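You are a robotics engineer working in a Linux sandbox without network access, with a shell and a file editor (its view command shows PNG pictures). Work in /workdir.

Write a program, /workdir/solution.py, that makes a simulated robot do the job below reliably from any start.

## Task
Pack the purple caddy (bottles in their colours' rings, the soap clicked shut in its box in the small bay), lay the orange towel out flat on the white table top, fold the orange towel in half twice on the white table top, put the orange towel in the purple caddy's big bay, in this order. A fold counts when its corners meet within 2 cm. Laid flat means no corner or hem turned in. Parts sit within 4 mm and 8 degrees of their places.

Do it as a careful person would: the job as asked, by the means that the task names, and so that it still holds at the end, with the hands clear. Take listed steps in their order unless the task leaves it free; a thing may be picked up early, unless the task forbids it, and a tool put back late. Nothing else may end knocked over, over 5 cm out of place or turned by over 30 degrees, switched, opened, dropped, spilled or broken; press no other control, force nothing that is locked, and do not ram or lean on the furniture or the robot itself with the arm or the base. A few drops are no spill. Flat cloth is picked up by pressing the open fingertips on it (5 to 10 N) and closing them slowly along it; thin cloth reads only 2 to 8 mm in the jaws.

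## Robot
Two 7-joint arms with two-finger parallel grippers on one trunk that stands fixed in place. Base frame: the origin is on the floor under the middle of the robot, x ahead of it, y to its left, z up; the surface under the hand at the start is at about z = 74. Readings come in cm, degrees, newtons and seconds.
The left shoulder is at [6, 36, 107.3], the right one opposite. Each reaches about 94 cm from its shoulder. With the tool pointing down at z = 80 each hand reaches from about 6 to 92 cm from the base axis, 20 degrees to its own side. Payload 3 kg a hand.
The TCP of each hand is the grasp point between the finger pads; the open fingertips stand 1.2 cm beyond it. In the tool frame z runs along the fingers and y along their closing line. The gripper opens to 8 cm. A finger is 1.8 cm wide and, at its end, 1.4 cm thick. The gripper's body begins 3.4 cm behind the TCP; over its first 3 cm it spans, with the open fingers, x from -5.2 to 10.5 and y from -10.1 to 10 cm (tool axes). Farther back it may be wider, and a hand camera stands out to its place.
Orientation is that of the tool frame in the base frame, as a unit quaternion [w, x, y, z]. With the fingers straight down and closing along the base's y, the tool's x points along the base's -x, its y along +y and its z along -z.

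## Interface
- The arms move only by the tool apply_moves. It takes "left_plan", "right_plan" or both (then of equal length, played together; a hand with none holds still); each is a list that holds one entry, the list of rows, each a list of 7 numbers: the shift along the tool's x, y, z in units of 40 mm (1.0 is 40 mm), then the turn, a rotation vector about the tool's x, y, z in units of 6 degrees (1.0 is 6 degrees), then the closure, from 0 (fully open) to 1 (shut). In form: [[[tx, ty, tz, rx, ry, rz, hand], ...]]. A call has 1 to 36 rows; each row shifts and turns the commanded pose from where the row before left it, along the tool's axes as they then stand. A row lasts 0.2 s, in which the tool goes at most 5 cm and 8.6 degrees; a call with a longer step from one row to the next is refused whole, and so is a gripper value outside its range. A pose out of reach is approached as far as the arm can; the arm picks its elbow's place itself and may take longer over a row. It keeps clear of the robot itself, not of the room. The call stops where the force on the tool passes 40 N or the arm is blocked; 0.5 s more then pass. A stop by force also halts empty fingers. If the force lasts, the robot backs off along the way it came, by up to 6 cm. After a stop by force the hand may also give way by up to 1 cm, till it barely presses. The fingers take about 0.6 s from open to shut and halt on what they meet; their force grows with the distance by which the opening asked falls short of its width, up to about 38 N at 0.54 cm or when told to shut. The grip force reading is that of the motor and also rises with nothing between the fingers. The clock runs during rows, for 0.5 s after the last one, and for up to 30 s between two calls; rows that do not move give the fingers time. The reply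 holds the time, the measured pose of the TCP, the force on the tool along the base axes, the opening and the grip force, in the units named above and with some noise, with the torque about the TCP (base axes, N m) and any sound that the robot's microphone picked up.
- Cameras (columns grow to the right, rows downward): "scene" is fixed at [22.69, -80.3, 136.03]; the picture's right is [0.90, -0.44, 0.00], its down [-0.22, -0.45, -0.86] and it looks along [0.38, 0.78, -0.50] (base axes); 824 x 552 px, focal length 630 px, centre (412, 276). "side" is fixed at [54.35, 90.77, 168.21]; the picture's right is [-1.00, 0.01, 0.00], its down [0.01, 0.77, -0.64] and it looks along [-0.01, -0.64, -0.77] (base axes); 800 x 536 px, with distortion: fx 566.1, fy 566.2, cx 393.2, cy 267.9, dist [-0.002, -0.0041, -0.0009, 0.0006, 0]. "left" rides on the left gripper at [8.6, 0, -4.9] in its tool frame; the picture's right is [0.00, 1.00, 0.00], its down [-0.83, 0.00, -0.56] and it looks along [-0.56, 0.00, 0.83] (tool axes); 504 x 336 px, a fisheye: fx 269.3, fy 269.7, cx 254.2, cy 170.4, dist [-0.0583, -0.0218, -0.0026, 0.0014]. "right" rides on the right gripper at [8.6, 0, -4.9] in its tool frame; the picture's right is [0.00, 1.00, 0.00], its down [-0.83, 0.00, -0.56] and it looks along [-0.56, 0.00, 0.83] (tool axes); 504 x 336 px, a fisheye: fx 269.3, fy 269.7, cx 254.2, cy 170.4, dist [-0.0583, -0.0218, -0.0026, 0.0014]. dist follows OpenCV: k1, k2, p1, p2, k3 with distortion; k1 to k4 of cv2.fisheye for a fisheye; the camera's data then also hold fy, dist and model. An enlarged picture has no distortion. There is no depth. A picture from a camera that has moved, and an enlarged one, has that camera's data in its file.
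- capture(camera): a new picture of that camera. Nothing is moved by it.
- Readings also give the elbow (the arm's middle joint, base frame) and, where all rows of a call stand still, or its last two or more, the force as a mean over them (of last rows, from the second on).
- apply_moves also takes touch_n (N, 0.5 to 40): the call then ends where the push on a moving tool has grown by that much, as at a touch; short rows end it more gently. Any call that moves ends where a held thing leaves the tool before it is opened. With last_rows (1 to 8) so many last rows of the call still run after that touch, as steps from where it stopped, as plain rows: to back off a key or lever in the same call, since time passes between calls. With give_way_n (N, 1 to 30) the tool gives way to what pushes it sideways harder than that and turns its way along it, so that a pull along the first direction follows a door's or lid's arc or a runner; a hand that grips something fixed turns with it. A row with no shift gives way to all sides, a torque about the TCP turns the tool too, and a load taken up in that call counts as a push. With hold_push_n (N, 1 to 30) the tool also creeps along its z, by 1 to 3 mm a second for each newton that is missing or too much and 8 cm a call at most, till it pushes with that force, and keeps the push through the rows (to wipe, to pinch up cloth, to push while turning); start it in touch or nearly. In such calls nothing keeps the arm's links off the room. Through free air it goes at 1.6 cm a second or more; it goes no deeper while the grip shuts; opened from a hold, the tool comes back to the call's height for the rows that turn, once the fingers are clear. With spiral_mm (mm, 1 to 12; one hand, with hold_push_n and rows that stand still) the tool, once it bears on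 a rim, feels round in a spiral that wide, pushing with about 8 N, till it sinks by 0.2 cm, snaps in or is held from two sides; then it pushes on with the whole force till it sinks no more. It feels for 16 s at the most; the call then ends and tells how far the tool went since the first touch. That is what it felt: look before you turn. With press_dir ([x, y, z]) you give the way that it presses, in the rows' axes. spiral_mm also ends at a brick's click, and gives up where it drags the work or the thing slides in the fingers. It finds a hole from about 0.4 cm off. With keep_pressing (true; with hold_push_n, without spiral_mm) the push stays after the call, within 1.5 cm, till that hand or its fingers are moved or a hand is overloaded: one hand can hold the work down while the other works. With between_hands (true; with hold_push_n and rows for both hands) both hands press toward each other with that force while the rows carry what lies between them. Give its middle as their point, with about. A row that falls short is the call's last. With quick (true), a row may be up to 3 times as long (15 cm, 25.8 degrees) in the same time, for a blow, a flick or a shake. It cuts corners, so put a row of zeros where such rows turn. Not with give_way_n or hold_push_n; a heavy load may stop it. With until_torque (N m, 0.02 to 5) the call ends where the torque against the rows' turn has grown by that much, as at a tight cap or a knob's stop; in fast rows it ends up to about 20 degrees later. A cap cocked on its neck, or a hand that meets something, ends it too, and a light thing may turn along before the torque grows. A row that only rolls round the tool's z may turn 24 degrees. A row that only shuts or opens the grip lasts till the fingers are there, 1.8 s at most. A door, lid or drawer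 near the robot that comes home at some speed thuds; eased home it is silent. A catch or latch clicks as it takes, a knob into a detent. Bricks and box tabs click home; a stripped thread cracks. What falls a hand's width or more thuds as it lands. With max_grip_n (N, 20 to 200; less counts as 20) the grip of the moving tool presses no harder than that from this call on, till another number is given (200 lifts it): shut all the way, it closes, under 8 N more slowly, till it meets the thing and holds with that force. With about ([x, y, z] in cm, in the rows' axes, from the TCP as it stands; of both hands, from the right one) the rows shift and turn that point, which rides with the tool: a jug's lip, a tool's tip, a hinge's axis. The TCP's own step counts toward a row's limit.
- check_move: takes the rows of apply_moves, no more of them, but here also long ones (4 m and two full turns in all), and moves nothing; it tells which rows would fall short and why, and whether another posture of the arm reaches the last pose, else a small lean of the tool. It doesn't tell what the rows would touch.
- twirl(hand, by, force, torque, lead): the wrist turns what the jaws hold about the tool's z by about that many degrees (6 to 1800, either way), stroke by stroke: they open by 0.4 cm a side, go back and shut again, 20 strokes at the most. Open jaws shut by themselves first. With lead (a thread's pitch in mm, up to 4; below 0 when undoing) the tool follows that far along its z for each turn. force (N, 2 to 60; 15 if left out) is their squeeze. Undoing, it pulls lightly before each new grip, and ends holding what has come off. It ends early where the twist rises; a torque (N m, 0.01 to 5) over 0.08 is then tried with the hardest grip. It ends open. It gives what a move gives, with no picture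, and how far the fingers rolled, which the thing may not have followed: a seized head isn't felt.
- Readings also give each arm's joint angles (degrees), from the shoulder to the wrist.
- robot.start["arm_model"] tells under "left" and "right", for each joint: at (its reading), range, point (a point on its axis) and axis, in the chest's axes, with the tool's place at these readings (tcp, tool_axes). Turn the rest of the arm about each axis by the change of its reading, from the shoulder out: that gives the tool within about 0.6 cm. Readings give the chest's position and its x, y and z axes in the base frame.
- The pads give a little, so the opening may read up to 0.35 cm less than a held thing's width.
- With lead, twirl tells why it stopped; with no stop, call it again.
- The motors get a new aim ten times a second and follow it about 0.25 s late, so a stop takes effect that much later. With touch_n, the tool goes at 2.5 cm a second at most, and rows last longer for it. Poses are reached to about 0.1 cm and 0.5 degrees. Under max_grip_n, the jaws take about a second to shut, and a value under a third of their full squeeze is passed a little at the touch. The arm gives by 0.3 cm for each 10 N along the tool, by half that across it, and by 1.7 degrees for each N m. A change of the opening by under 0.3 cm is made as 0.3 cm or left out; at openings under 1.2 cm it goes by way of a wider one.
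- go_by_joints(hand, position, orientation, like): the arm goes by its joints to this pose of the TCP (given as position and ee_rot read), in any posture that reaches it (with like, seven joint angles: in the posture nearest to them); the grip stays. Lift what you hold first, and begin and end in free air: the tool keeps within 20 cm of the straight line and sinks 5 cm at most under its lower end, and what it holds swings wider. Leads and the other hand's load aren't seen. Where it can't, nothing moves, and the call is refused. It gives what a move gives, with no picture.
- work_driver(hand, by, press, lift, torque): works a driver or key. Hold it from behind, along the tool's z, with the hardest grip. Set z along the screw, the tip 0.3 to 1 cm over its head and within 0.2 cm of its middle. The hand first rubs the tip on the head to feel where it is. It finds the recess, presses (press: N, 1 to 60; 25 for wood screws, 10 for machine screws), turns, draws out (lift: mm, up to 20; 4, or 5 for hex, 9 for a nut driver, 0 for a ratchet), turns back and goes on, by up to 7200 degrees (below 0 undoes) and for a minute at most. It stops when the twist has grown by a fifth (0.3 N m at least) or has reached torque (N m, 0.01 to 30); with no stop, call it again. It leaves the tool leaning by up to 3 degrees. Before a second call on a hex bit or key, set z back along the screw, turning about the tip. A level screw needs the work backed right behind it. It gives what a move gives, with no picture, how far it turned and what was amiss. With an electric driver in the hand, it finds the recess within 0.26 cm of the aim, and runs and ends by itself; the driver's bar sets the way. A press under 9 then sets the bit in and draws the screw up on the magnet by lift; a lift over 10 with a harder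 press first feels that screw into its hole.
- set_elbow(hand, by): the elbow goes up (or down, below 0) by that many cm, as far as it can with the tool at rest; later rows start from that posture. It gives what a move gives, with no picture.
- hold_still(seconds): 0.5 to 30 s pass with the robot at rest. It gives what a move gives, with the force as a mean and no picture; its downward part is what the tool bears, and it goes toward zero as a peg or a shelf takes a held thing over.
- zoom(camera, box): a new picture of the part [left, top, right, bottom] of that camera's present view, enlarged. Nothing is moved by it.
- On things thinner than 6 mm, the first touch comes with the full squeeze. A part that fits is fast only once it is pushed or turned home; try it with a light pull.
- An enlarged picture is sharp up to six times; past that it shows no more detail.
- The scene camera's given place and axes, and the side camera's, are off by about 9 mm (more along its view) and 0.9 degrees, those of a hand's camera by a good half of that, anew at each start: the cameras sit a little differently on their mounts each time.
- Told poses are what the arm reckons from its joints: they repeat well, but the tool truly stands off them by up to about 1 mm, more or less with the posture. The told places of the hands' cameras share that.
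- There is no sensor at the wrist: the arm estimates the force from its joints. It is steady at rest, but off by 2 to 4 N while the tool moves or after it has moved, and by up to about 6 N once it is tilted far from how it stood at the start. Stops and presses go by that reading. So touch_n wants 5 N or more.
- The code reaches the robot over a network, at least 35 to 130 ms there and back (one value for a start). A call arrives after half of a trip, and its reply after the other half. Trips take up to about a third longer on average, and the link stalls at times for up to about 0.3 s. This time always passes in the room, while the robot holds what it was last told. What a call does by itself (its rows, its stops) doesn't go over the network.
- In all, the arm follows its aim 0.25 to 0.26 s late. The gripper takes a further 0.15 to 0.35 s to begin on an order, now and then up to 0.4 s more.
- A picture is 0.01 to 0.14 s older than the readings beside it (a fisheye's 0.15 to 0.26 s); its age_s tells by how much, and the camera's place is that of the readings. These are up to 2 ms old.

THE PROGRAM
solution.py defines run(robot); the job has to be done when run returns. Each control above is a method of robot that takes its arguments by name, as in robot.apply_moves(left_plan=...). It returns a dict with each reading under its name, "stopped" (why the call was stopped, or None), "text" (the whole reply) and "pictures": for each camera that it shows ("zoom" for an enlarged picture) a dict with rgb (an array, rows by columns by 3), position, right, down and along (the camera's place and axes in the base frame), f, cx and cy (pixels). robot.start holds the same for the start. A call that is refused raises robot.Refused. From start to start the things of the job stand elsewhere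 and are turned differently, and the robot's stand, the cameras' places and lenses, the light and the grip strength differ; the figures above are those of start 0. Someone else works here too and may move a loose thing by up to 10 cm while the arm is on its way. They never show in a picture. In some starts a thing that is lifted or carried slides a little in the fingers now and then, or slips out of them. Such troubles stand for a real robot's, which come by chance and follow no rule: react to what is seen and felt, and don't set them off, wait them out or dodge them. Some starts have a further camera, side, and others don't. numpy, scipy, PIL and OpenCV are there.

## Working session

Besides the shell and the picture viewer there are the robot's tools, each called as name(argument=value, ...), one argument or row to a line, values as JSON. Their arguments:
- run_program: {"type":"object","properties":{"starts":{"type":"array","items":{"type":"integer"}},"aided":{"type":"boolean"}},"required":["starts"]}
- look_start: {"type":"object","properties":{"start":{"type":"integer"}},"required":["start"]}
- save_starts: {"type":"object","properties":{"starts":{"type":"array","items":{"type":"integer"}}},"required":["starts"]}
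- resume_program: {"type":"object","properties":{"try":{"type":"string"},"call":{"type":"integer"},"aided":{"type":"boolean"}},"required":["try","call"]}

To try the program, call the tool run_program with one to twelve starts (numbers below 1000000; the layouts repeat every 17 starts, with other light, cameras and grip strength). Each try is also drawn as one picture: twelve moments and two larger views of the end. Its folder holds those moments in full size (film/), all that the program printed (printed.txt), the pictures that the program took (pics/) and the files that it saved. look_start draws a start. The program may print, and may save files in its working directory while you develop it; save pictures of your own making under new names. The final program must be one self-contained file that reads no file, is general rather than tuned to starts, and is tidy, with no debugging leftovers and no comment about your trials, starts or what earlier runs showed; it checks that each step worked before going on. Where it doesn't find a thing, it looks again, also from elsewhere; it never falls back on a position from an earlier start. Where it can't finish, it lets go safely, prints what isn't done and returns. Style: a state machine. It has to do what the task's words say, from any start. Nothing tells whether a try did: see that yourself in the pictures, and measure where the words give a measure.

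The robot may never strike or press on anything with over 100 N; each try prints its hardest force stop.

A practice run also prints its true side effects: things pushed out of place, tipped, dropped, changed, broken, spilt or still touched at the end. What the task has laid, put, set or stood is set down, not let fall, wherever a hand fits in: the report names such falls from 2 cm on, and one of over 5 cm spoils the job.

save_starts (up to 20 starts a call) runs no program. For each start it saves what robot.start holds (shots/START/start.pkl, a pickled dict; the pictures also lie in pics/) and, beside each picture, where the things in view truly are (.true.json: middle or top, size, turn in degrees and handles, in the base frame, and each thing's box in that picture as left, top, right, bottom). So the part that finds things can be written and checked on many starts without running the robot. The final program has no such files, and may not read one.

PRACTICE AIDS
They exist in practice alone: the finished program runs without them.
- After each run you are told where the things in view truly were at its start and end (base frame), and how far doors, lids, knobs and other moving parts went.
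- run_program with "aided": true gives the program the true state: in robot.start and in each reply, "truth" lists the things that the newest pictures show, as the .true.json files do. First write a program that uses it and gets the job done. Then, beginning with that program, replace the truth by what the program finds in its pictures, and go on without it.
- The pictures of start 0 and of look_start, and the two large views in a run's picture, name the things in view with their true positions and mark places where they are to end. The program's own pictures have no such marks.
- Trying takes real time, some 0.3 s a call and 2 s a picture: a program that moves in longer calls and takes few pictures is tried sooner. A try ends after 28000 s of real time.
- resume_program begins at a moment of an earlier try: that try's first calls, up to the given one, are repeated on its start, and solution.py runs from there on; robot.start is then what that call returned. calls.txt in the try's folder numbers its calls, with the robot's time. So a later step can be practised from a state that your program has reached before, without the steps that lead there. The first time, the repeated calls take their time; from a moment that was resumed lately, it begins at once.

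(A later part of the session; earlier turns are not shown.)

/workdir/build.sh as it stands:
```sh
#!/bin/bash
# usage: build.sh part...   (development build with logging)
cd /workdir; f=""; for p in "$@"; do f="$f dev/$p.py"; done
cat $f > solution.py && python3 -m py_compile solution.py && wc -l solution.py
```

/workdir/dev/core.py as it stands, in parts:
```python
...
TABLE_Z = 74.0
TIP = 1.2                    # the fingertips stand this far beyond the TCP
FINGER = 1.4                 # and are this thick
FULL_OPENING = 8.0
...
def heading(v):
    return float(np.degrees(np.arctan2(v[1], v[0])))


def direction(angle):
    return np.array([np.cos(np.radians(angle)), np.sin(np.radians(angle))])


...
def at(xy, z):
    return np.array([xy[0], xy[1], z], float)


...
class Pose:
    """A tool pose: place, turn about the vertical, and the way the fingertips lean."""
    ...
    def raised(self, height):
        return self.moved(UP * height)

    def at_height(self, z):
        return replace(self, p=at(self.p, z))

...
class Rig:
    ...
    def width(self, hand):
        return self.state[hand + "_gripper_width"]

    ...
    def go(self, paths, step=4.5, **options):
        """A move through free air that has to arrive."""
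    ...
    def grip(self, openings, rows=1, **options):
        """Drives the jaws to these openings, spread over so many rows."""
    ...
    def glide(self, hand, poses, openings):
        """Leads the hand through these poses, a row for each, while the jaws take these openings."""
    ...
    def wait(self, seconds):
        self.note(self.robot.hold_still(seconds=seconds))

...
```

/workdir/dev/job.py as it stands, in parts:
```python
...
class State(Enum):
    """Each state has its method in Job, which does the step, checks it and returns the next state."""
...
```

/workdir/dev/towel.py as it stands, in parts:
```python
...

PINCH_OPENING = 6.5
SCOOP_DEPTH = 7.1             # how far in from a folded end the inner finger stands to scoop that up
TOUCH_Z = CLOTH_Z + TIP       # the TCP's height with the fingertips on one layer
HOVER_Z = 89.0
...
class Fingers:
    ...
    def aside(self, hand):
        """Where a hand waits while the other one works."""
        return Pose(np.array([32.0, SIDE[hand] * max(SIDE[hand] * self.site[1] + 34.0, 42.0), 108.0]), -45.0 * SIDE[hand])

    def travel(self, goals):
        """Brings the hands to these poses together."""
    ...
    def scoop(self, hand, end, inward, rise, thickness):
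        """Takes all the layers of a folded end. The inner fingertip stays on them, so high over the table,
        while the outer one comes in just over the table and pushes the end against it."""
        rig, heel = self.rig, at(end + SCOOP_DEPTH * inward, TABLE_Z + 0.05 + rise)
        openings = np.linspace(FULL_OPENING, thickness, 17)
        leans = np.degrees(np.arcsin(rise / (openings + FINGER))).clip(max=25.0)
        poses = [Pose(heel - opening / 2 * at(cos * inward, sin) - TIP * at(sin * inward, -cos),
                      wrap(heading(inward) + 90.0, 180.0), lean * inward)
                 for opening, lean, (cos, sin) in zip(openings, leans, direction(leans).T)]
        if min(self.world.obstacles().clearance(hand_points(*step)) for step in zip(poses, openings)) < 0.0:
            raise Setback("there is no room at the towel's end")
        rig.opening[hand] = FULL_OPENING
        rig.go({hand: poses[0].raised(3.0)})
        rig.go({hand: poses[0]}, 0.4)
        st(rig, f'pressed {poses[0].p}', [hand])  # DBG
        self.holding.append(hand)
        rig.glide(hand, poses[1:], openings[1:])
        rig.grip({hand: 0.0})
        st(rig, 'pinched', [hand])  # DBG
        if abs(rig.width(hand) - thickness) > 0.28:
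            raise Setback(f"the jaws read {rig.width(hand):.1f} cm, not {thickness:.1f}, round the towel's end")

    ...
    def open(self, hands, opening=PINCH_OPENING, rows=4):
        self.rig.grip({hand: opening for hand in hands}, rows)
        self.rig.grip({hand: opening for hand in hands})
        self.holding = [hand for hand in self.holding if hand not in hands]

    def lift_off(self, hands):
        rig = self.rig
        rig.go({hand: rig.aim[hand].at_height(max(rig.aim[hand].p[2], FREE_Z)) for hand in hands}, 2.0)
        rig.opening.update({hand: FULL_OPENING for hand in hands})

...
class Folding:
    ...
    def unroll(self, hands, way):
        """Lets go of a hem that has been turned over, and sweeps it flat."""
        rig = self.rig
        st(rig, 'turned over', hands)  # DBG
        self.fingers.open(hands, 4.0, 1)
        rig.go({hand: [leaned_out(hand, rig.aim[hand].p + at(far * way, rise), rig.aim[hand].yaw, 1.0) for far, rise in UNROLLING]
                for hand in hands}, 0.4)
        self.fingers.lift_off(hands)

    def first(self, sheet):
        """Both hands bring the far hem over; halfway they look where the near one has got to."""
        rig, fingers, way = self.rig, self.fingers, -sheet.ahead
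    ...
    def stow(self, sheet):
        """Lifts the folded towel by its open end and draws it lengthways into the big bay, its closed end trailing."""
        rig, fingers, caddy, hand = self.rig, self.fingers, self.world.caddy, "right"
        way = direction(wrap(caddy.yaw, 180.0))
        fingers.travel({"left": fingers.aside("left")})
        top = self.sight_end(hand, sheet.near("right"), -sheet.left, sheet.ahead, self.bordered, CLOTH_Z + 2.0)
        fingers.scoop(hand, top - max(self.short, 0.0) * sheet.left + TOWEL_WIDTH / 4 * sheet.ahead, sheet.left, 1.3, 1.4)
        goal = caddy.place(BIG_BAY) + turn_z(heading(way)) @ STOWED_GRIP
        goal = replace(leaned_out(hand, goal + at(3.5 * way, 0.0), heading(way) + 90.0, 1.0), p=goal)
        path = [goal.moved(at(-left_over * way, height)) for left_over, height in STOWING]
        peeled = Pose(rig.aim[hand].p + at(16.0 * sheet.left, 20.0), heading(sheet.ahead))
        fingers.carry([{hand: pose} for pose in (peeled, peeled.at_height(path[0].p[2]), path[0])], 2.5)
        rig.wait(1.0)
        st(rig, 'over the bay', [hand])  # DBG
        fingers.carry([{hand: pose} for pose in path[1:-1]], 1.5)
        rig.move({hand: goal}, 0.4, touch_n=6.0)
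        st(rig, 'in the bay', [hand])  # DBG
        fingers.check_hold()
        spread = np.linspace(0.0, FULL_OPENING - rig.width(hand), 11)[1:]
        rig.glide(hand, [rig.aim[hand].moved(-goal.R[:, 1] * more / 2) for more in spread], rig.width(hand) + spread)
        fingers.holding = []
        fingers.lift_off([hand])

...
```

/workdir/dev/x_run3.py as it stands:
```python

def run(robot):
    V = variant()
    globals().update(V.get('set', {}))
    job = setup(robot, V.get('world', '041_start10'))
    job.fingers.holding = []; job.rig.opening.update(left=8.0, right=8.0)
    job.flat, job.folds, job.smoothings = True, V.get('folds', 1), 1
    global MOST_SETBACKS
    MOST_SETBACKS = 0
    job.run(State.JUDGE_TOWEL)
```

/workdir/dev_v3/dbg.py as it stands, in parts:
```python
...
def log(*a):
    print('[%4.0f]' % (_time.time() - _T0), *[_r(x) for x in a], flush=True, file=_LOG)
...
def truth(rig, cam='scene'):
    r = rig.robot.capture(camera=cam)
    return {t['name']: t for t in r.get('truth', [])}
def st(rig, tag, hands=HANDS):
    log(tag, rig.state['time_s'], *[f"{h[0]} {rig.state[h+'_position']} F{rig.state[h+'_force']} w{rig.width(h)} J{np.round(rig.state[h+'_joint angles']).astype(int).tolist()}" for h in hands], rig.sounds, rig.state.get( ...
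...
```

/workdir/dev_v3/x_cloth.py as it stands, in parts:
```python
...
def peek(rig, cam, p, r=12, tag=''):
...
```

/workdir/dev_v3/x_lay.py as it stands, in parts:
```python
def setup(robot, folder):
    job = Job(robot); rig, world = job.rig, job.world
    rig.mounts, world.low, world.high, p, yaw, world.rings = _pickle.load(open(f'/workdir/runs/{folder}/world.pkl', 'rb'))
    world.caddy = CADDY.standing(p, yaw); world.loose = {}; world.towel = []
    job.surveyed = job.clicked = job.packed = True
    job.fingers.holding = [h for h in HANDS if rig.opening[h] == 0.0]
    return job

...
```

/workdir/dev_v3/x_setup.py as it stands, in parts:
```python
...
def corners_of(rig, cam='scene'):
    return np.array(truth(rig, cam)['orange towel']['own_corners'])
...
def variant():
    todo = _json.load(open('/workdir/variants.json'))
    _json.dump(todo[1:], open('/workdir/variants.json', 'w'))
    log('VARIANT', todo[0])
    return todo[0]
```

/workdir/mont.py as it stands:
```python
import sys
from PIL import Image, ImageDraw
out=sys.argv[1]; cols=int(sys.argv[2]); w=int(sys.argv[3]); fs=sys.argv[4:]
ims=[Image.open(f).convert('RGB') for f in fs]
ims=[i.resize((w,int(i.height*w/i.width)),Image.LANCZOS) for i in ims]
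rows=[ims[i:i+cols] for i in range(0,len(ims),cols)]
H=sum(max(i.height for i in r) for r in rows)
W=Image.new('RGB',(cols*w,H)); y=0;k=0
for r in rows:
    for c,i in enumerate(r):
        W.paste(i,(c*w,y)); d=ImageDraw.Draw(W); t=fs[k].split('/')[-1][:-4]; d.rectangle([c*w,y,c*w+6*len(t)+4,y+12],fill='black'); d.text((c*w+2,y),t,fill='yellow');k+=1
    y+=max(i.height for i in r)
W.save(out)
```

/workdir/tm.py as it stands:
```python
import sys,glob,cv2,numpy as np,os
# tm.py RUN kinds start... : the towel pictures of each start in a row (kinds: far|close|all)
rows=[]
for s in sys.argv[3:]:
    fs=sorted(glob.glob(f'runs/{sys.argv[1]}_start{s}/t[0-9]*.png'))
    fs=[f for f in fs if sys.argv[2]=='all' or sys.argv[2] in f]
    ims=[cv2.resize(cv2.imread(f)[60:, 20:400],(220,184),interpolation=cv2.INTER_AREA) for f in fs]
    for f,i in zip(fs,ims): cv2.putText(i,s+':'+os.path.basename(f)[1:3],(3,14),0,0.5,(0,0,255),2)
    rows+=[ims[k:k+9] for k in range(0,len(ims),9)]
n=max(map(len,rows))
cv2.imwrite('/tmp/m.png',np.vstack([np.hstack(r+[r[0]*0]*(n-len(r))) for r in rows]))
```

resume_program(
  try="041_start10",
  call=309,
  aided=true,
)

```text
start 10: the program ran to its end; ended at 693 s after 36 calls; force stops 0; side effects: none; picture: runs/090_start10/film.png
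truly, at the start (base frame, cm): soap box middle [36.3, 16.4, 75.8], turned 89.0 degrees; soap bar middle [48.9, 10.4, 75.7], turned -120.0 degrees; shampoo bottle middle [27.6, 19.6, 79.5], turned 165.0 degrees; rinse bottle middle [61.0, 9.2, 79.5], turned -73.0 degrees; soap box lid middle [33.1, 4.7, 75.3], turned -167.0 degrees; orange towel middle [50.8, -20.5, 76.6], its own corners [[43.9, -11.3, 74.8], [51.8, -19.5, 74.3], [60.9, -31.7, 74.3], [45.8, -13.0, 78.8]], 22% lying open; white table top top [58.5, -17.5, 74.0], turned -90.0 degrees; purple caddy's big bay top [51.4, -50.0, 74.5], turned -90.0 degrees; bath caddy middle [48.0, -50.0, 76.9], turned -90.0 degrees; floor fan vanes middle [58.8, 51.9, 99.0], turned to 0.0 degrees (shut 0.0, open 180.0)
truly, at the end (base frame, cm): soap box middle [31.6, -43.8, 76.3], turned -90.0 degrees; shampoo bottle middle [31.7, -51.7, 80.0], turned 156.0 degrees; rinse bottle middle [31.5, -58.2, 80.0], turned -152.0 degrees; soap box lid middle [31.6, -43.8, 78.9], turned 90.0 degrees; orange towel middle [54.0, -17.6, 75.3], its own corners [[47.3, -28.4, 75.5], [48.0, -29.0, 76.0], [48.2, -27.9, 74.3], [47.9, -28.3, 74.9]], 25% lying open; white table top top [58.5, -17.5, 74.0], turned -90.0 degrees; purple caddy's big bay top [51.4, -50.0, 74.5], turned -90.0 degrees; bath caddy middle [48.0, -50.0, 76.9], turned -90.0 degrees
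truly, parts that move: floor fan vanes turns from 0 (shut) to 180 (open) degrees: 0 at the start, 0 to 0 on the way, 0 at the end
FOLD: the towel's corners do not meet
Not done: folding it twice, putting it in the big bay.
```

```bash
cd /workdir; cut -c1-300 runs/090_start10/log.txt; python3 tm.py 090 all 10
```

```text
[   0] VARIANT {}
[   0] STATE JUDGE_TOWEL 621.5
[   4]   cloth 1 share 0.49 whole True sides [13.38, 45.98, 13.82, 45.41] gaps [0.42, 0.41, 0.4, 0.59] corners [[48.1, -28.16], [61.47, -28.01], [60.52, 17.96], [46.71, 17.23]] TRUE [0.52, 76.2, [[46.4, 16.6, 75.3], [47.3, 18.0, 74.3], [48.3, -27.6, 74.4], [48.4, -28.0, 76.1]]]
[   6]   cloth 2 share 0.5 whole True sides [13.55, 46.27, 13.87, 45.76] gaps [0.55, 0.4, 0.19, 0.45] corners [[47.8, -28.17], [61.33, -27.53], [60.07, 18.73], [46.24, 17.57]] TRUE [0.52, 76.2, [[46.4, 16.6, 75.3], [47.3, 18.0, 74.3], [48.3, -27.6, 74.4], [48.4, -28.0, 76.1]]]
[   6] STATE FOLD 628.4
[  12]    stripe 2.21 0.64
[  12]    end left [47.8, -28.17] [48.06, -28.5] False
[  12]    TRUE  [[46.4, 16.6, 75.3], [47.3, 18.0, 74.3], [48.3, -27.6, 74.4], [48.4, -28.0, 76.1]] 0.52 76.2
[  15]    stripe 2.22 0.64
[  15]    end left [46.24, 17.57] [46.43, 17.05] True
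[  15]    TRUE  [[46.4, 16.6, 75.3], [47.3, 18.0, 74.3], [48.3, -27.6, 74.4], [48.4, -28.0, 76.1]] 0.52 76.2
[  18] pressed [53.44637216 15.82213442 75.59223381] 645.3 l [53.6, 15.83, 75.68] F[-0.6, 0.1, 4.2] w8.0 J[13, 31, 8, 132, -3, 15, 27]  None
[  30] pinched 650.6 l [53.81, 12.47, 75.8] F[-0.9, -0.6, 3.7] w0.82 J[-2, 35, 24, 132, 4, 9, 17]  None
[  47] turned over 657.7 l [54.53, -20.99, 77.83] F[-0.4, 0.8, 3.5] w0.82 J[44, 59, 7, 71, -8, 50, 57]  None
[  83]    stripe 2.2 0.64
[  83]    end left [48.02, -27.8] [47.69, -29.2] True
[  83]    TRUE  [[47.3, -28.4, 75.5], [48.0, -29.0, 76.0], [48.2, -27.9, 74.3], [47.9, -28.3, 74.9]] 0.25 77.7
[  83]    short -0.67 aside 0.42
[  83] SETBACK Setback("the towel's corners do not meet") 686.3 l [51.37, -16.58, 90.06] F[-0.2, 0.9, 0.8] w8.0 J[42, 36, 8, 92, -7, 52, 57] r [31.99, -42.01, 108.01] F[0.2, 0.9, -0.8] w7.96 J[-10, -55, -3, 162, -3, 73, -56]  None
[  83] STATE GIVE_UP 686.3
```

```bash
cd /workdir; for r in 087 088 089; do grep -h -E "^.{7}(cycle|pressed|pinched|strip)" runs/${r}_start10/log.txt | cut -c8-330; done | tail -48; ls runs/089_start10
```

```text
strip [[48.3, -27.6, 74.4], [48.4, -28.0, 76.1], [46.4, 16.6, 75.3], [47.3, 18.0, 74.3]]
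pressed None 631.2 l [54.36, 17.19, 75.74] F[-0.7, -0.4, 3.1] w4.99 J[12, 31, 8, 132, 4, 15, 16]  None
pinched 635.9 l [54.34, 15.32, 75.85] F[-0.5, -1.1, 4.1] w0.55 J[-3, 34, 23, 133, 12, 11, 5]  None
cycle {D:3.6,W:5.0,flap:3.75,path:[[17,14],[9,9],[3,3],[0,0]]} 0.55 lands B T z moved [1.64, 2.42, 76.1, 0.5] [1.64, 2.42, 76.1, 0.5] [[-0.2, -0.4, 1.2], [-0.4, 1.8, 1.3], [0.4, 2.6, 1.8]]
strip [[48.3, -27.6, 74.4], [48.4, -28.0, 76.1], [46.4, 16.6, 75.3], [47.3, 18.0, 74.3]]
pressed None 631.2 l [54.31, 17.02, 75.74] F[0.7, -0.5, 3.1] w6.01 J[13, 31, 7, 132, 2, 15, 18]  None
pinched 640.5 l [54.33, 14.68, 75.83] F[-0.8, -0.4, 4.1] w0.82 J[-3, 34, 24, 132, 11, 11, 7]  None
pinched [54.33, 14.68, 75.83] [[50.7, 14.0, 80.0], [49.9, 15.7, 76.9], [48.2, -27.5, 74.4], [48.3, -27.8, 76.1]]
cycle {D:4.2,W:6.0,flap:3.75,see:1,path:[[17,14],[9,9],[3,3],[0,0]]} 0.82 lands B T z moved [1.73, 4.01, 76.3, 0.2] [1.73, 4.01, 76.3, 0.2] [[-0.3, -0.5, 0.9], [0.1, -0.1, 1.3], [0.8, 2.2, 2.0]]
strip [[48.3, -27.6, 74.4], [48.4, -28.0, 76.1], [46.4, 16.6, 75.3], [47.3, 18.0, 74.3]]
pressed None 631.3 l [53.01, 16.47, 75.74] F[-0.2, -0.3, 2.1] w6.51 J[14, 30, 8, 134, 2, 14, 20]  None
pinched 636.4 l [53.04, 13.84, 75.75] F[-0.8, 0.0, 3.9] w0.74 J[-3, 34, 24, 134, 10, 9, 9]  None
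cycle {D:5.0,W:6.5,flap:3.75,b:5.5,path:[[17,14],[9,9],[3,3],[0,0]]} 0.74 lands B T z moved [4.11, 5.01, 76.2, 0.4] [4.11, 5.01, 76.2, 0.4] [[-0.4, -0.5, 0.6], [-0.4, -0.9, 1.2], [-0.3, 0.0, 1.9]]
calls.txt
film
film.png
log.txt
pics
printed.txt
solution.py
```

View /tmp/m.png

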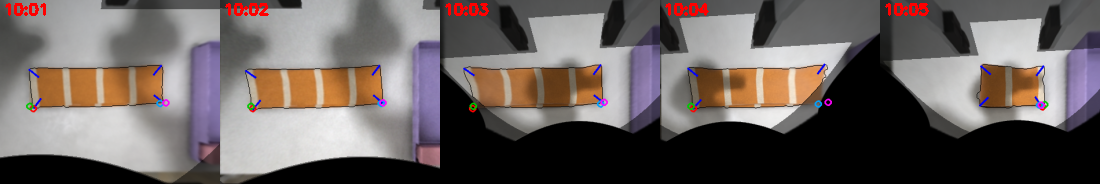

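```bash
cd /workdir; ls -d runs/08* runs/09*; for d in runs/08*; do echo $d; grep -h -E "^.{7}(cycle)" $d/log.txt | cut -c8-300; done | tail -70
```

```text
runs/080_start10
runs/081_start10
runs/082_start10
runs/083_start10
runs/084_start10
runs/085_start10
runs/086_start10
runs/087_start10
runs/088_start10
runs/089_start10
runs/090_start10
runs/080_start10
cycle start [[-0.3, -0.4, 0.6], [0.1, -1.2, 1.1], [0.6, 0.0, 1.7]]
cycle {edge:end,lift:0,back:10,see:1} 1.4 [[-0.5, -0.3, 0.7], [0.2, -1.4, 0.3], [0.4, 0.1, 2.3]] 78.2 0.26
cycle {edge:end,lift:0,along:0,back:4} 1.48 [[0.1, -0.9, 0.6], [1.0, -2.0, 0.7], [0.6, 0.0, 1.7]] 77.9 0.27
cycle {edge:end,lift:0,along:-0.5,back:0} 1.52 [[0.4, -0.9, 0.4], [1.7, -2.1, 0.1], [1.1, 0.1, 1.7]] 78.1 0.26
runs/081_start10
runs/082_start10
cycle {D:5.4,W:6.5,path:[[17,13],[9,9],[3,3],[0,0]]} 1.09 lands B T z moved [3.75, 4.04, 76.3, -0.0] [3.75, 4.04, 76.3, -0.0] [[-0.2, -0.4, 1.1], [-0.8, 1.3, 1.2], [-0.4, 1.6, 2.0]]
runs/083_start10
cycle {D:6.0,W:7.0,path:[[17,13],[9,9],[3,3],[0,0]]} 0.97 lands B T z moved [4.29, 4.68, 76.3, 0.2] [4.29, 4.68, 76.3, 0.2] [[-0.2, -0.4, 1.2], [-0.7, 1.5, 1.3], [-0.2, 1.9, 2.0]]
runs/084_start10
cycle {D:6.6,W:7.5,path:[[17,13],[9,9],[3,3],[0,0]]} 0.74 lands B T z moved [6.52, 6.81, 76.1, 0.1] [6.52, 6.81, 76.1, 0.1] [[-0.3, -0.5, 0.8], [-0.8, -0.1, 1.3], [-0.4, 0.2, 1.8]]
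runs/085_start10
cycle {D:7.2,W:8.0,path:[[17,13],[9,9],[3,3],[0,0]]} 0.86 lands B T z moved [6.37, 6.76, 76.0, 0.1] [6.37, 6.76, 76.0, 0.1] [[-0.2, -0.5, 1.1], [-0.9, 0.5, 1.2], [-0.3, 0.9, 1.7]]
runs/086_start10
cycle {D:4.6,W:5.6,path:[[17,13],[9,9],[3,3],[0,0]]} 0.82 lands B T z moved [3.73, 4.02, 76.3, 0.1] [3.73, 4.02, 76.3, 0.1] [[-0.3, -0.4, 0.9], [-0.7, 0.6, 1.3], [-0.3, 0.9, 2.0]]
runs/087_start10
cycle {D:3.6,W:5.0,flap:3.75,path:[[17,14],[9,9],[3,3],[0,0]]} 0.55 lands B T z moved [1.64, 2.42, 76.1, 0.5] [1.64, 2.42, 76.1, 0.5] [[-0.2, -0.4, 1.2], [-0.4, 1.8, 1.3], [0.4, 2.6, 1.8]]
runs/088_start10
cycle {D:4.2,W:6.0,flap:3.75,see:1,path:[[17,14],[9,9],[3,3],[0,0]]} 0.82 lands B T z moved [1.73, 4.01, 76.3, 0.2] [1.73, 4.01, 76.3, 0.2] [[-0.3, -0.5, 0.9], [0.1, -0.1, 1.3], [0.8, 2.2, 2.0]]
runs/089_start10
cycle {D:5.0,W:6.5,flap:3.75,b:5.5,path:[[17,14],[9,9],[3,3],[0,0]]} 0.74 lands B T z moved [4.11, 5.01, 76.2, 0.4] [4.11, 5.01, 76.2, 0.4] [[-0.4, -0.5, 0.6], [-0.4, -0.9, 1.2], [-0.3, 0.0, 1.9]]
```

```bash
cd /workdir; cat >> dev/dbg.py <<'E'
def towel_now(rig, tag):
    if not rig.robot.start.get('truth'): return
    t = truth(rig).get('orange towel')
    if t: log('   NOW', tag, t['own_corners'], t['top_z'])
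E
python3 - <<'E'
def sub(path, old, new, count=1):
    s=open(path).read()
    assert s.count(old)>=1, (path, old[:60])
    open(path,'w').write(s.replace(old,new,count))
sub('dev/towel.py','''        st(rig, 'turned over', hands)  # DBG
''','''        st(rig, 'turned over', hands)  # DBG
        towel_now(rig, 'over')  # DBG
''')
sub('dev/towel.py','''                for hand in hands}, 0.4)
        self.fingers.lift_off(hands)
''','''                for hand in hands}, 0.4)
        log('   swept', [rig.aim[h].lean for h in hands])  # DBG
        self.fingers.lift_off(hands)
        towel_now(rig, 'swept')  # DBG
''')
sub('dev/towel.py','''        st(rig, 'pinched', [hand])  # DBG
        if abs''','''        st(rig, 'pinched', [hand])  # DBG
        towel_now(rig, 'scooped')  # DBG
        if abs''')
sub('dev/towel.py','''        st(rig, 'in the bay', [hand])  # DBG
''','''        st(rig, 'in the bay', [hand])  # DBG
        towel_now(rig, 'down')  # DBG
''')
E
echo '[{"set":{"TOP_PLAY":[-2,3]}}, {"set":{"TOP_PLAY":[-2,3],"SCOOP_DEPTH":7.5}}]' > variants.json
./build.sh core view things plan world hands survey packing cloth towel dbg job x_setup x_run3
```

```text
2521 solution.py
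```

resume_program(
  try="041_start10",
  call=309,
  aided=true,
)

```text
start 10: the program ran to its end; ended at 749 s after 61 calls; force stops 0; side effects: none; picture: runs/091_start10/film.png
truly, at the start (base frame, cm): soap box middle [36.3, 16.4, 75.8], turned 89.0 degrees; soap bar middle [48.9, 10.4, 75.7], turned -120.0 degrees; shampoo bottle middle [27.6, 19.6, 79.5], turned 165.0 degrees; rinse bottle middle [61.0, 9.2, 79.5], turned -73.0 degrees; soap box lid middle [33.1, 4.7, 75.3], turned -167.0 degrees; orange towel middle [50.8, -20.5, 76.6], its own corners [[43.9, -11.3, 74.8], [51.8, -19.5, 74.3], [60.9, -31.7, 74.3], [45.8, -13.0, 78.8]], 22% lying open; white table top top [58.5, -17.5, 74.0], turned -90.0 degrees; purple caddy's big bay top [51.4, -50.0, 74.5], turned -90.0 degrees; bath caddy middle [48.0, -50.0, 76.9], turned -90.0 degrees; floor fan vanes middle [58.8, 51.9, 99.0], turned to 0.0 degrees (shut 0.0, open 180.0)
truly, at the end (base frame, cm): soap box middle [31.8, -43.8, 76.3], turned -90.0 degrees; shampoo bottle middle [31.8, -51.7, 80.0], turned 156.0 degrees; rinse bottle middle [31.7, -58.2, 80.0], turned -152.0 degrees; soap box lid middle [31.8, -43.8, 78.9], turned 90.0 degrees; orange towel middle [52.2, -48.1, 76.0], its own corners [[62.8, -55.9, 75.2], [62.0, -56.3, 75.6], [46.5, -54.5, 75.7], [63.4, -54.4, 74.9]], 25% lying open; white table top top [58.5, -17.5, 74.0], turned -90.0 degrees; purple caddy's big bay top [51.6, -50.0, 74.5], turned -90.0 degrees; floor fan vanes middle [58.8, 51.9, 99.0], turned to 0.0 degrees (shut 0.0, open 180.0); bath caddy middle [48.2, -50.0, 76.9], turned -90.0 degrees
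truly, parts that move: floor fan vanes turns from 0 (shut) to 180 (open) degrees: 0 at the start, 0 to 0 on the way, 0 at the end
The job is done.
```

```bash
cd /workdir; cut -c1-260 runs/091_start10/log.txt | tail -n +12
```

```text
[  17] pressed [53.44647453 15.82214115 75.59223381] 645.6 l [53.63, 15.82, 75.75] F[-0.7, -0.3, 3.6] w8.0 J[13, 31, 8, 132, -3, 16, 27]  None
[  27] pinched 650.8 l [53.84, 12.53, 75.83] F[0.4, -0.5, 2.8] w0.86 J[-2, 35, 24, 132, 4, 10, 17]  None
[  28]    NOW scooped [[48.2, 16.2, 75.3], [50.5, 16.5, 74.3], [48.2, -27.3, 74.3], [48.3, -27.7, 76.1]] 77.6
[  42] turned over 657.3 l [54.51, -20.96, 77.86] F[0.9, 1.7, 2.7] w0.86 J[44, 59, 7, 71, -8, 50, 57]  None
[  43]    NOW over [[48.3, -18.0, 78.4], [50.2, -17.0, 76.8], [48.3, -27.8, 74.3], [48.3, -28.2, 76.0]] 79.7
[  65]    swept [[8.94, -12.05]]
[  67]    NOW swept [[47.3, -28.1, 75.5], [47.7, -27.8, 76.1], [48.3, -27.8, 74.3], [47.9, -28.2, 74.9]] 78.5
[  79]    stripe 2.21 0.64
[  79]    end left [48.02, -27.8] [47.62, -28.0] True
[  79]    TRUE  [[47.3, -28.1, 75.5], [47.7, -27.8, 76.1], [48.3, -27.8, 74.3], [47.9, -28.2, 74.9]] 0.26 78.5
[  79]    short 0.53 aside 0.41
[  79] STATE JUDGE_TOWEL 686.2
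[  84]   cloth 6 share 0.26 whole True sides [13.97, 23.41, 13.78, 23.57] gaps [0.4, 0.35, 0.84, 0.28] corners [[47.49, -28.53], [61.47, -28.42], [60.73, -5.02], [46.95, -4.97]] TRUE [0.26, 78.5, [[47.3, -28.1, 75.5], [47.7, -27.8, 76.1], [48.3, -27.8, 74.3], 
[  85]   cloth 7 share 0.25 whole True sides [13.81, 22.2, 13.8, 22.6] gaps [0.14, 0.14, 0.71, 0.32] corners [[47.22, -27.89], [61.02, -27.49], [60.62, -5.29], [46.82, -5.29]] TRUE [0.26, 78.5, [[47.3, -28.1, 75.5], [47.7, -27.8, 76.1], [48.3, -27.8, 74.3], [4
[  85] STATE STOW 694.5
[  92]    stripe 2.2 0.63
[  92]    end right [47.22, -27.89] [47.18, -27.84] True
[  92]    TRUE  [[47.3, -28.1, 75.5], [47.7, -27.8, 76.1], [48.3, -27.8, 74.3], [47.9, -28.2, 74.9]] 0.26 78.5
[  95] pressed [ 54.06590476 -25.30147141  75.98527733] 709.6 r [54.07, -25.26, 76.13] F[0.3, 0.7, 1.7] w7.96 J[6, 28, 7, 137, 19, 15, -8]  None
[ 108] pinched 715.3 r [54.05, -22.29, 76.3] F[0.0, 0.5, 2.7] w1.13 J[-18, 32, 30, 135, 36, 16, -28]  None
[ 109]    NOW scooped [[49.5, -26.2, 77.5], [48.1, -25.1, 77.9], [50.3, -25.0, 76.0], [50.6, -25.9, 77.0]] 79.1
[ 132] over the bay 724.4 r [37.81, -48.96, 105.54] F[0.9, 0.6, -1.5] w0.97 J[7, -40, -27, 154, -19, 64, -96]  None
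[ 154] in the bay 732.1 r [57.84, -48.94, 77.57] F[1.3, -0.1, 1.5] w0.97 J[11, 32, -22, 127, 28, 26, -124]  None
[ 155]    NOW down [[61.3, -53.8, 79.1], [60.1, -55.1, 79.2], [46.5, -54.4, 75.8], [60.9, -53.2, 78.4]] 81.7
[ 168] STATE CHECK_BAY 737.0
[ 174]   cloth 9 share 0.24 whole True sides [22.13, 12.78, 22.58, 13.91] gaps [0.8, 0.78, 0.84, 0.64] corners [[40.54, -53.14], [62.46, -56.16], [64.45, -43.54], [42.26, -39.34]] TRUE [0.25, 78.0, [[62.8, -55.9, 75.2], [62.0, -56.3, 75.6], [46.5, -54.5, 75.7]
[ 174]    stowed [[-10.02, -5.24], [10.18, 9.96]] [20.2, 15.2] 0.24
[ 174]    TRUE stowed [[62.8, -55.9, 75.2], [62.0, -56.3, 75.6], [46.5, -54.5, 75.7], [63.4, -54.4, 74.9]] 0.25 78.0
```

```bash
cd /workdir; grep -n -E " 69[0-9]\.| 68[5-9]\." runs/091_start10/calls.txt | cut -c1-120; head -3 runs/091_start10/calls.txt | cut -c1-200; python3 - <<'E'
def sub(path, old, new, count=1):
    s=open(path).read()
    assert s.count(old)>=1, (path, old[:60])
    open(path,'w').write(s.replace(old,new,count))
sub('dev/towel.py','''TABLE_Z + 0.05 + rise)''','''TABLE_Z + X_LOW + rise)''')
sub('dev/towel.py','''Pose(heel - opening / 2 * at(cos * inward, sin)''','''Pose(heel - at(X_DRAG * (FULL_OPENING - opening) * inward, 0.0) - opening / 2 * at(cos * inward, sin)''')
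sub('dev/towel.py','''PINCH_OPENING = 6.5
''','''PINCH_OPENING = 6.5
X_LOW, X_DRAG, X_RISE, X_ROOM = 0.05, 0.0, 1.3, 0.0
''')
sub('dev/towel.py','''sheet.left, 1.3, 1.4)''','''sheet.left, X_RISE, 1.4)''')
sub('dev/towel.py','''zip(poses, openings)) < 0.0''','''zip(poses, openings)) < X_ROOM''')
sub('dev/x_run3.py','''    job.run(State.JUDGE_TOWEL)''','''    job.folding.bordered, job.folding.short = V.get('bordered', True), V.get('short', 0.53)
    job.run(State.JUDGE_TOWEL)''')
E
cat > variants.json <<'E'
[{"folds":2,"set":{"X_LOW":-0.15}}, {"folds":2,"set":{"X_LOW":-0.1,"X_DRAG":1.0,"X_ROOM":-2}}, {"folds":2,"set":{"X_LOW":-0.15,"X_RISE":0.9}}]
E
./build.sh core view things plan world hands survey packing cloth towel dbg job x_setup x_run3
```

```text
339:339 685.1 s apply_moves
340:340 686.2 s hold_still
341:341 686.2 s capture
342:342 690.8 s apply_moves
343:343 692.2 s go_by_joints
344:344 693.2 s hold_still
345:345 693.3 s capture
346:346 694.5 s hold_still
347:347 694.6 s capture
348:348 698.6 s apply_moves
1 3.0 s apply_moves
2 4.1 s hold_still
3 4.2 s capture
2523 solution.py
```

resume_program(
  try="091_start10",
  call=343,
  aided=true,
)

```text
start 10: the program ran to its end; ended at 754 s after 29 calls; force stops 0; side effects: none; picture: runs/092_start10/film.png
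truly, at the start (base frame, cm): soap box middle [36.3, 16.4, 75.8], turned 89.0 degrees; soap bar middle [48.9, 10.4, 75.7], turned -120.0 degrees; shampoo bottle middle [27.6, 19.6, 79.5], turned 165.0 degrees; rinse bottle middle [61.0, 9.2, 79.5], turned -73.0 degrees; soap box lid middle [33.1, 4.7, 75.3], turned -167.0 degrees; orange towel middle [50.8, -20.5, 76.6], its own corners [[43.9, -11.3, 74.8], [51.8, -19.5, 74.3], [60.9, -31.7, 74.3], [45.8, -13.0, 78.8]], 22% lying open; white table top top [58.5, -17.5, 74.0], turned -90.0 degrees; purple caddy's big bay top [51.4, -50.0, 74.5], turned -90.0 degrees; bath caddy middle [48.0, -50.0, 76.9], turned -90.0 degrees; floor fan vanes middle [58.8, 51.9, 99.0], turned to 0.0 degrees (shut 0.0, open 180.0)
truly, at the end (base frame, cm): soap box middle [31.8, -43.8, 76.3], turned -90.0 degrees; shampoo bottle middle [31.9, -51.7, 80.0], turned 156.0 degrees; rinse bottle middle [31.7, -58.2, 80.0], turned -152.0 degrees; soap box lid middle [31.8, -43.8, 78.9], turned 90.0 degrees; orange towel middle [52.2, -48.2, 76.1], its own corners [[63.2, -56.1, 75.0], [62.2, -56.2, 75.6], [47.7, -53.9, 74.8], [63.4, -54.4, 74.8]], 25% lying open; white table top top [58.5, -17.5, 74.0], turned -90.0 degrees; purple caddy's big bay top [51.6, -50.0, 74.5], turned -90.0 degrees; floor fan vanes middle [58.8, 51.9, 99.0], turned to 0.0 degrees (shut 0.0, open 180.0); bath caddy middle [48.2, -50.0, 76.9], turned -90.0 degrees
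truly, parts that move: floor fan vanes turns from 0 (shut) to 180 (open) degrees: 0 at the start, 0 to 0 on the way, 0 at the end
The job is done.
```

resume_program(
  try="091_start10",
  call=343,
  aided=true,
)

```text
start 10: the program ran to its end; ended at 753 s after 29 calls; force stops 0; side effects: none; picture: runs/093_start10/film.png
truly, at the start (base frame, cm): soap box middle [36.3, 16.4, 75.8], turned 89.0 degrees; soap bar middle [48.9, 10.4, 75.7], turned -120.0 degrees; shampoo bottle middle [27.6, 19.6, 79.5], turned 165.0 degrees; rinse bottle middle [61.0, 9.2, 79.5], turned -73.0 degrees; soap box lid middle [33.1, 4.7, 75.3], turned -167.0 degrees; orange towel middle [50.8, -20.5, 76.6], its own corners [[43.9, -11.3, 74.8], [51.8, -19.5, 74.3], [60.9, -31.7, 74.3], [45.8, -13.0, 78.8]], 22% lying open; white table top top [58.5, -17.5, 74.0], turned -90.0 degrees; purple caddy's big bay top [51.4, -50.0, 74.5], turned -90.0 degrees; bath caddy middle [48.0, -50.0, 76.9], turned -90.0 degrees; floor fan vanes middle [58.8, 51.9, 99.0], turned to 0.0 degrees (shut 0.0, open 180.0)
truly, at the end (base frame, cm): soap box middle [31.7, -44.9, 76.3], turned -94.0 degrees; shampoo bottle middle [31.2, -52.8, 80.0], turned 151.0 degrees; rinse bottle middle [30.6, -59.2, 80.0], turned -156.0 degrees; soap box lid middle [31.7, -44.9, 78.9], turned 86.0 degrees; orange towel middle [53.1, -22.7, 75.9], its own corners [[62.9, -31.5, 74.5], [62.2, -32.6, 74.9], [46.2, -13.4, 76.0], [63.3, -29.2, 75.4]], 25% lying open; white table top top [58.5, -17.5, 74.0], turned -90.0 degrees; purple caddy's big bay top [51.1, -52.6, 74.5], turned -94.0 degrees; floor fan vanes middle [58.8, 51.9, 99.0], turned to 0.0 degrees (shut 0.0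, open 180.0); bath caddy middle [47.7, -52.3, 76.9], turned -94.0 degrees
truly, parts that move: floor fan vanes turns from 0 (shut) to 180 (open) degrees: 0 at the start, 0 to 0 on the way, 0 at the end
STOW: the jaws read 1.1 cm, not 1.4, round the towel's end
Not done: putting it in the big bay.
```

resume_program(
  try="091_start10",
  call=343,
  aided=true,
)

```text
start 10: the program ran to its end; ended at 754 s after 29 calls; force stops 0; side effects: none; picture: runs/094_start10/film.png
truly, at the start (base frame, cm): soap box middle [36.3, 16.4, 75.8], turned 89.0 degrees; soap bar middle [48.9, 10.4, 75.7], turned -120.0 degrees; shampoo bottle middle [27.6, 19.6, 79.5], turned 165.0 degrees; rinse bottle middle [61.0, 9.2, 79.5], turned -73.0 degrees; soap box lid middle [33.1, 4.7, 75.3], turned -167.0 degrees; orange towel middle [50.8, -20.5, 76.6], its own corners [[43.9, -11.3, 74.8], [51.8, -19.5, 74.3], [60.9, -31.7, 74.3], [45.8, -13.0, 78.8]], 22% lying open; white table top top [58.5, -17.5, 74.0], turned -90.0 degrees; purple caddy's big bay top [51.4, -50.0, 74.5], turned -90.0 degrees; bath caddy middle [48.0, -50.0, 76.9], turned -90.0 degrees; floor fan vanes middle [58.8, 51.9, 99.0], turned to 0.0 degrees (shut 0.0, open 180.0)
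truly, at the end (base frame, cm): soap box middle [31.6, -43.8, 76.3], turned -90.0 degrees; shampoo bottle middle [31.7, -51.7, 80.0], turned 156.0 degrees; rinse bottle middle [31.5, -58.2, 80.0], turned -152.0 degrees; soap box lid middle [31.6, -43.8, 78.9], turned 90.0 degrees; orange towel middle [52.2, -49.0, 76.1], its own corners [[62.4, -56.4, 75.1], [62.3, -55.8, 75.8], [54.4, -42.9, 74.8], [63.8, -54.6, 75.0]], 25% lying open; white table top top [58.5, -17.5, 74.0], turned -90.0 degrees; purple caddy's big bay top [51.4, -50.0, 74.5], turned -90.0 degrees; floor fan vanes middle [58.8, 51.9, 99.0], turned to 0.0 degrees (shut 0.0, open 180.0); bath caddy middle [48.1, -50.0, 76.9], turned -90.0 degrees
truly, parts that move: floor fan vanes turns from 0 (shut) to 180 (open) degrees: 0 at the start, 0 to 0 on the way, 0 at the end
The job is done.
```

```bash
cd /workdir; cat > sw.sh <<'E'
#!/bin/bash
for r in "$@"; do for d in runs/${r}_start*; do echo "== $d"; grep -E "^.{7}(VARIANT|pressed \[|pinched|   NOW|over the|in the bay|   TRUE stowed|   short|turned|SETBACK)" $d/log.txt | cut -c8- | sed -E 's/ J\[.*//' | cut -c1-200; done; done
E
chmod +x sw.sh; ./sw.sh 092 093 094
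```

```text
== runs/092_start10
VARIANT {'folds': 2, 'set': {'X_LOW': -0.15}}
pressed [ 54.0601373  -25.26612884  75.78527733] 713.9 r [54.09, -25.22, 75.96] F[1.0, -0.3, 2.9] w8.0
pinched 720.1 r [54.11, -22.32, 76.15] F[1.6, -0.9, 4.7] w1.13
   NOW scooped [[49.3, -26.2, 75.8], [48.1, -25.1, 78.0], [50.7, -25.5, 74.8], [50.4, -26.1, 75.5]] 79.0
over the bay 729.2 r [37.89, -49.0, 105.52] F[0.2, 0.0, -1.1] w0.94
in the bay 737.0 r [57.91, -48.91, 77.66] F[0.1, 0.9, 2.9] w0.94
   NOW down [[61.1, -55.4, 77.2], [60.3, -55.1, 79.0], [47.7, -53.7, 74.8], [61.6, -53.6, 77.6]] 81.8
   TRUE stowed [[63.2, -56.1, 75.0], [62.2, -56.2, 75.6], [47.7, -53.9, 74.8], [63.4, -54.4, 74.8]] 0.25 78.2
== runs/093_start10
VARIANT {'folds': 2, 'set': {'X_LOW': -0.1, 'X_DRAG': 1.0, 'X_ROOM': -2}}
pressed [ 54.05837166 -25.27534752  75.83527733] 714.1 r [54.07, -25.25, 75.99] F[1.3, -0.2, 4.0] w8.0
pinched 720.1 r [54.17, -28.82, 76.21] F[1.4, 0.6, 4.6] w1.05
   NOW scooped [[49.6, -32.8, 76.8], [48.6, -32.1, 77.4], [50.3, -32.0, 75.1], [50.2, -32.7, 76.3]] 78.5
SETBACK Setback("the jaws read 1.1 cm, not 1.4, round the towel's end") 720.1 l [32.01, 42.01, 108.0] F[-0.5, 0.8, 1.5] w8.0
== runs/094_start10
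VARIANT {'folds': 2, 'set': {'X_LOW': -0.15, 'X_RISE': 0.9}}
pressed [ 54.06189722 -25.24426329  75.56150839] 713.9 r [54.11, -25.25, 75.94] F[-0.1, -0.2, 7.4] w8.0
pinched 719.2 r [54.15, -22.35, 76.15] F[-0.4, -2.7, 10.3] w1.13
   NOW scooped [[47.7, -25.4, 76.6], [48.4, -25.1, 78.4], [50.9, -26.0, 74.3], [50.3, -26.6, 75.4]] 79.8
over the bay 728.3 r [37.77, -48.98, 105.46] F[-0.4, 2.1, -0.8] w0.97
in the bay 736.4 r [57.78, -48.93, 77.84] F[0.0, -0.1, 4.0] w1.01
   NOW down [[60.4, -55.2, 80.0], [59.1, -55.4, 80.5], [54.6, -43.0, 74.8], [61.5, -53.4, 76.2]] 82.0
   TRUE stowed [[62.4, -56.4, 75.1], [62.3, -55.8, 75.8], [54.4, -42.9, 74.8], [63.8, -54.6, 75.0]] 0.25 78.6
```

```bash
cd /workdir; cat > dev/x_run4.py <<'E'

def run(robot):
    V = variant()
    globals().update(V.get('set', {}))
    job = setup(robot, V.get('world', '041_start10')); rig, f, fo = job.rig, job.fingers, job.folding
    f.holding = []; rig.opening.update(left=8.0, right=8.0); hand = 'right'
    f.travel({"left": f.aside("left")})
    t = corners_of(rig); order = np.argsort(t[:, 2]); log('cycle start', t[order])
    u = direction(V.get('uang', 92.5)); v = direction(heading(u) - 90)
    end = t[order[0], :2] + V.get('b', 6.9) * v
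    rise, D, W = V.get('rise', 1.3), V.get('D', 7.1), V.get('W', 8.0)
    heel = at(end + D * u, TABLE_Z + V.get('low', 0.05) + rise)
    openings = np.linspace(W, V.get('w1', 1.4), V.get('rows', 16) + 1)
    leans = np.degrees(np.arcsin(rise / (openings + FINGER))).clip(max=V.get('most', 25.0))
    poses = [Pose(heel - at(V.get('drag', 0) * (W - o) * u, 0) - o / 2 * at(c * u, s) - TIP * at(s * u, -c), heading(v), lean * u) for o, lean, (c, s) in zip(openings, leans, direction(leans).T)]
    f.travel({hand: poses[0].at_height(HOVER_Z)})
    rig.opening[hand] = W
    rig.go({hand: poses[0].raised(3.0)}); rig.go({hand: poses[0]}, 0.4); st(rig, 'pressed [', [hand])
    see = (lambda tag: peek(rig, at(rig.aim[hand].p, (rig.aim[hand].p[2] + 75) / 2) - at(3 * v, 0), tag, 9.0)) if V.get('see') else (lambda tag: None)
    n = V.get('chunk', 99)
    for k in range(1, len(poses), n):
        if k == 1: see('start')
        rig.glide(hand, poses[k:k + n], openings[k:k + n]); see('closing')
    rig.grip({hand: 0.0}); st(rig, 'pinched', [hand]); jaws = rig.width(hand); see('shut')
    p = rig.aim[hand].p
    rig.go({hand: Pose(p + at(5 * u, 6.0), heading(v))}, 1.5); see('up')
    rig.go({hand: Pose(p + at(16 * u, 22.0), heading(v))}, 2.5); rig.wait(1.0)
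    log('cycle', str(V).replace("'", '').replace(' ', ''), jaws, rig.width(hand), corners_of(rig)[order] - rig.aim[hand].p)
E
echo '[{"D":6.5,"see":1,"chunk":4}]' > variants.json
./build.sh core view things plan world hands survey packing cloth towel dbg job x_setup x_run4
```

```text
2540 solution.py
```

resume_program(
  try="091_start10",
  call=343,
  aided=true,
)

```text
start 10: the program ran to its end; ended at 719 s after 29 calls; force stops 0; side effects: bc towel is still touched; picture: runs/095_start10/film.png
truly, at the start (base frame, cm): soap box middle [36.3, 16.4, 75.8], turned 89.0 degrees; soap bar middle [48.9, 10.4, 75.7], turned -120.0 degrees; shampoo bottle middle [27.6, 19.6, 79.5], turned 165.0 degrees; rinse bottle middle [61.0, 9.2, 79.5], turned -73.0 degrees; soap box lid middle [33.1, 4.7, 75.3], turned -167.0 degrees; orange towel middle [50.8, -20.5, 76.6], its own corners [[43.9, -11.3, 74.8], [51.8, -19.5, 74.3], [60.9, -31.7, 74.3], [45.8, -13.0, 78.8]], 22% lying open; white table top top [58.5, -17.5, 74.0], turned -90.0 degrees; purple caddy's big bay top [51.4, -50.0, 74.5], turned -90.0 degrees; bath caddy middle [48.0, -50.0, 76.9], turned -90.0 degrees; floor fan vanes middle [58.8, 51.9, 99.0], turned to 0.0 degrees (shut 0.0, open 180.0)
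truly, at the end (base frame, cm): soap box middle [31.6, -43.8, 76.3], turned -90.0 degrees; shampoo bottle middle [31.7, -51.7, 80.0], turned 156.0 degrees; rinse bottle middle [31.5, -58.2, 80.0], turned -152.0 degrees; soap box lid middle [31.6, -43.8, 78.9], turned 90.0 degrees; orange towel middle [54.1, -6.4, 89.7], its own corners [[48.1, -10.4, 98.8], [47.4, -9.1, 99.7], [61.9, -12.8, 84.0], [49.3, -10.5, 96.6]], 11% lying open; white table top top [58.5, -17.5, 74.0], turned -90.0 degrees; purple caddy's big bay top [51.4, -50.0, 74.5], turned -90.0 degrees; floor fan vanes middle [58.8, 51.9, 99.0], turned to 0.0 degrees (shut 0.0, open 180.0)
truly, parts that move: floor fan vanes turns from 0 (shut) to 180 (open) degrees: 0 at the start, 0 to 0 on the way, 0 at the end
```

```bash
cd /workdir; cut -c1-200 runs/095_start10/log.txt; python3 mont.py /tmp/m.png 4 400 runs/095_start10/z*.png
```

```text
[   0] VARIANT {'D': 6.5, 'see': 1, 'chunk': 4}
[   4] cycle start [[48.3, -27.8, 74.3], [47.9, -28.2, 74.9], [47.3, -28.1, 75.5], [47.7, -27.8, 76.1]]
[   9] pressed [ 703.8 r [55.1, -25.03, 76.03] F[-1.0, -0.1, 2.4] w7.96 J[-4, 30, 14, 135, 4, 15, 2]  None
[  11] start [32.01, 41.96, 108.04] [[47.3, -28.1, 75.5], [47.7, -27.8, 76.1], [48.3, -27.8, 74.3], [48.0, -28.2, 75.0]]
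[  16] closing [32.0, 41.97, 108.04] [[47.5, -28.2, 75.5], [47.9, -27.9, 76.1], [48.5, -27.8, 74.3], [48.2, -28.3, 74.9]]
[  21] closing [31.99, 41.97, 108.04] [[48.1, -27.8, 75.5], [48.6, -27.5, 76.4], [48.6, -27.3, 74.5], [48.8, -27.9, 75.0]]
[  27] closing [32.0, 41.97, 108.03] [[48.2, -26.7, 76.1], [48.2, -26.1, 77.1], [49.6, -26.4, 74.9], [49.5, -27.2, 75.7]]
[  34] closing [31.98, 42.0, 108.03] [[49.0, -26.7, 75.8], [48.3, -25.9, 77.0], [50.5, -25.9, 74.9], [50.5, -26.7, 75.6]]
[  38] pinched 712.7 r [54.91, -22.06, 76.28] F[1.1, -0.5, 5.5] w1.21 J[-27, 36, 36, 134, 16, 16, -15]  None
[  40] shut [31.97, 42.01, 108.03] [[49.2, -26.7, 75.9], [48.4, -26.0, 77.1], [50.6, -25.9, 75.0], [50.6, -26.6, 75.6]]
[  48] up [31.99, 41.99, 108.03] [[48.7, -21.5, 83.1], [48.0, -20.2, 84.0], [48.9, -26.9, 74.3], [49.9, -21.6, 81.0]]
[  58] cycle {D:6.5,see:1,chunk:4} 1.21 1.13 [[7.64, -6.54, -14.14], [-4.96, -4.34, -1.54], [-6.16, -4.24, 0.66], [-6.86, -2.94, 1.56]]
```

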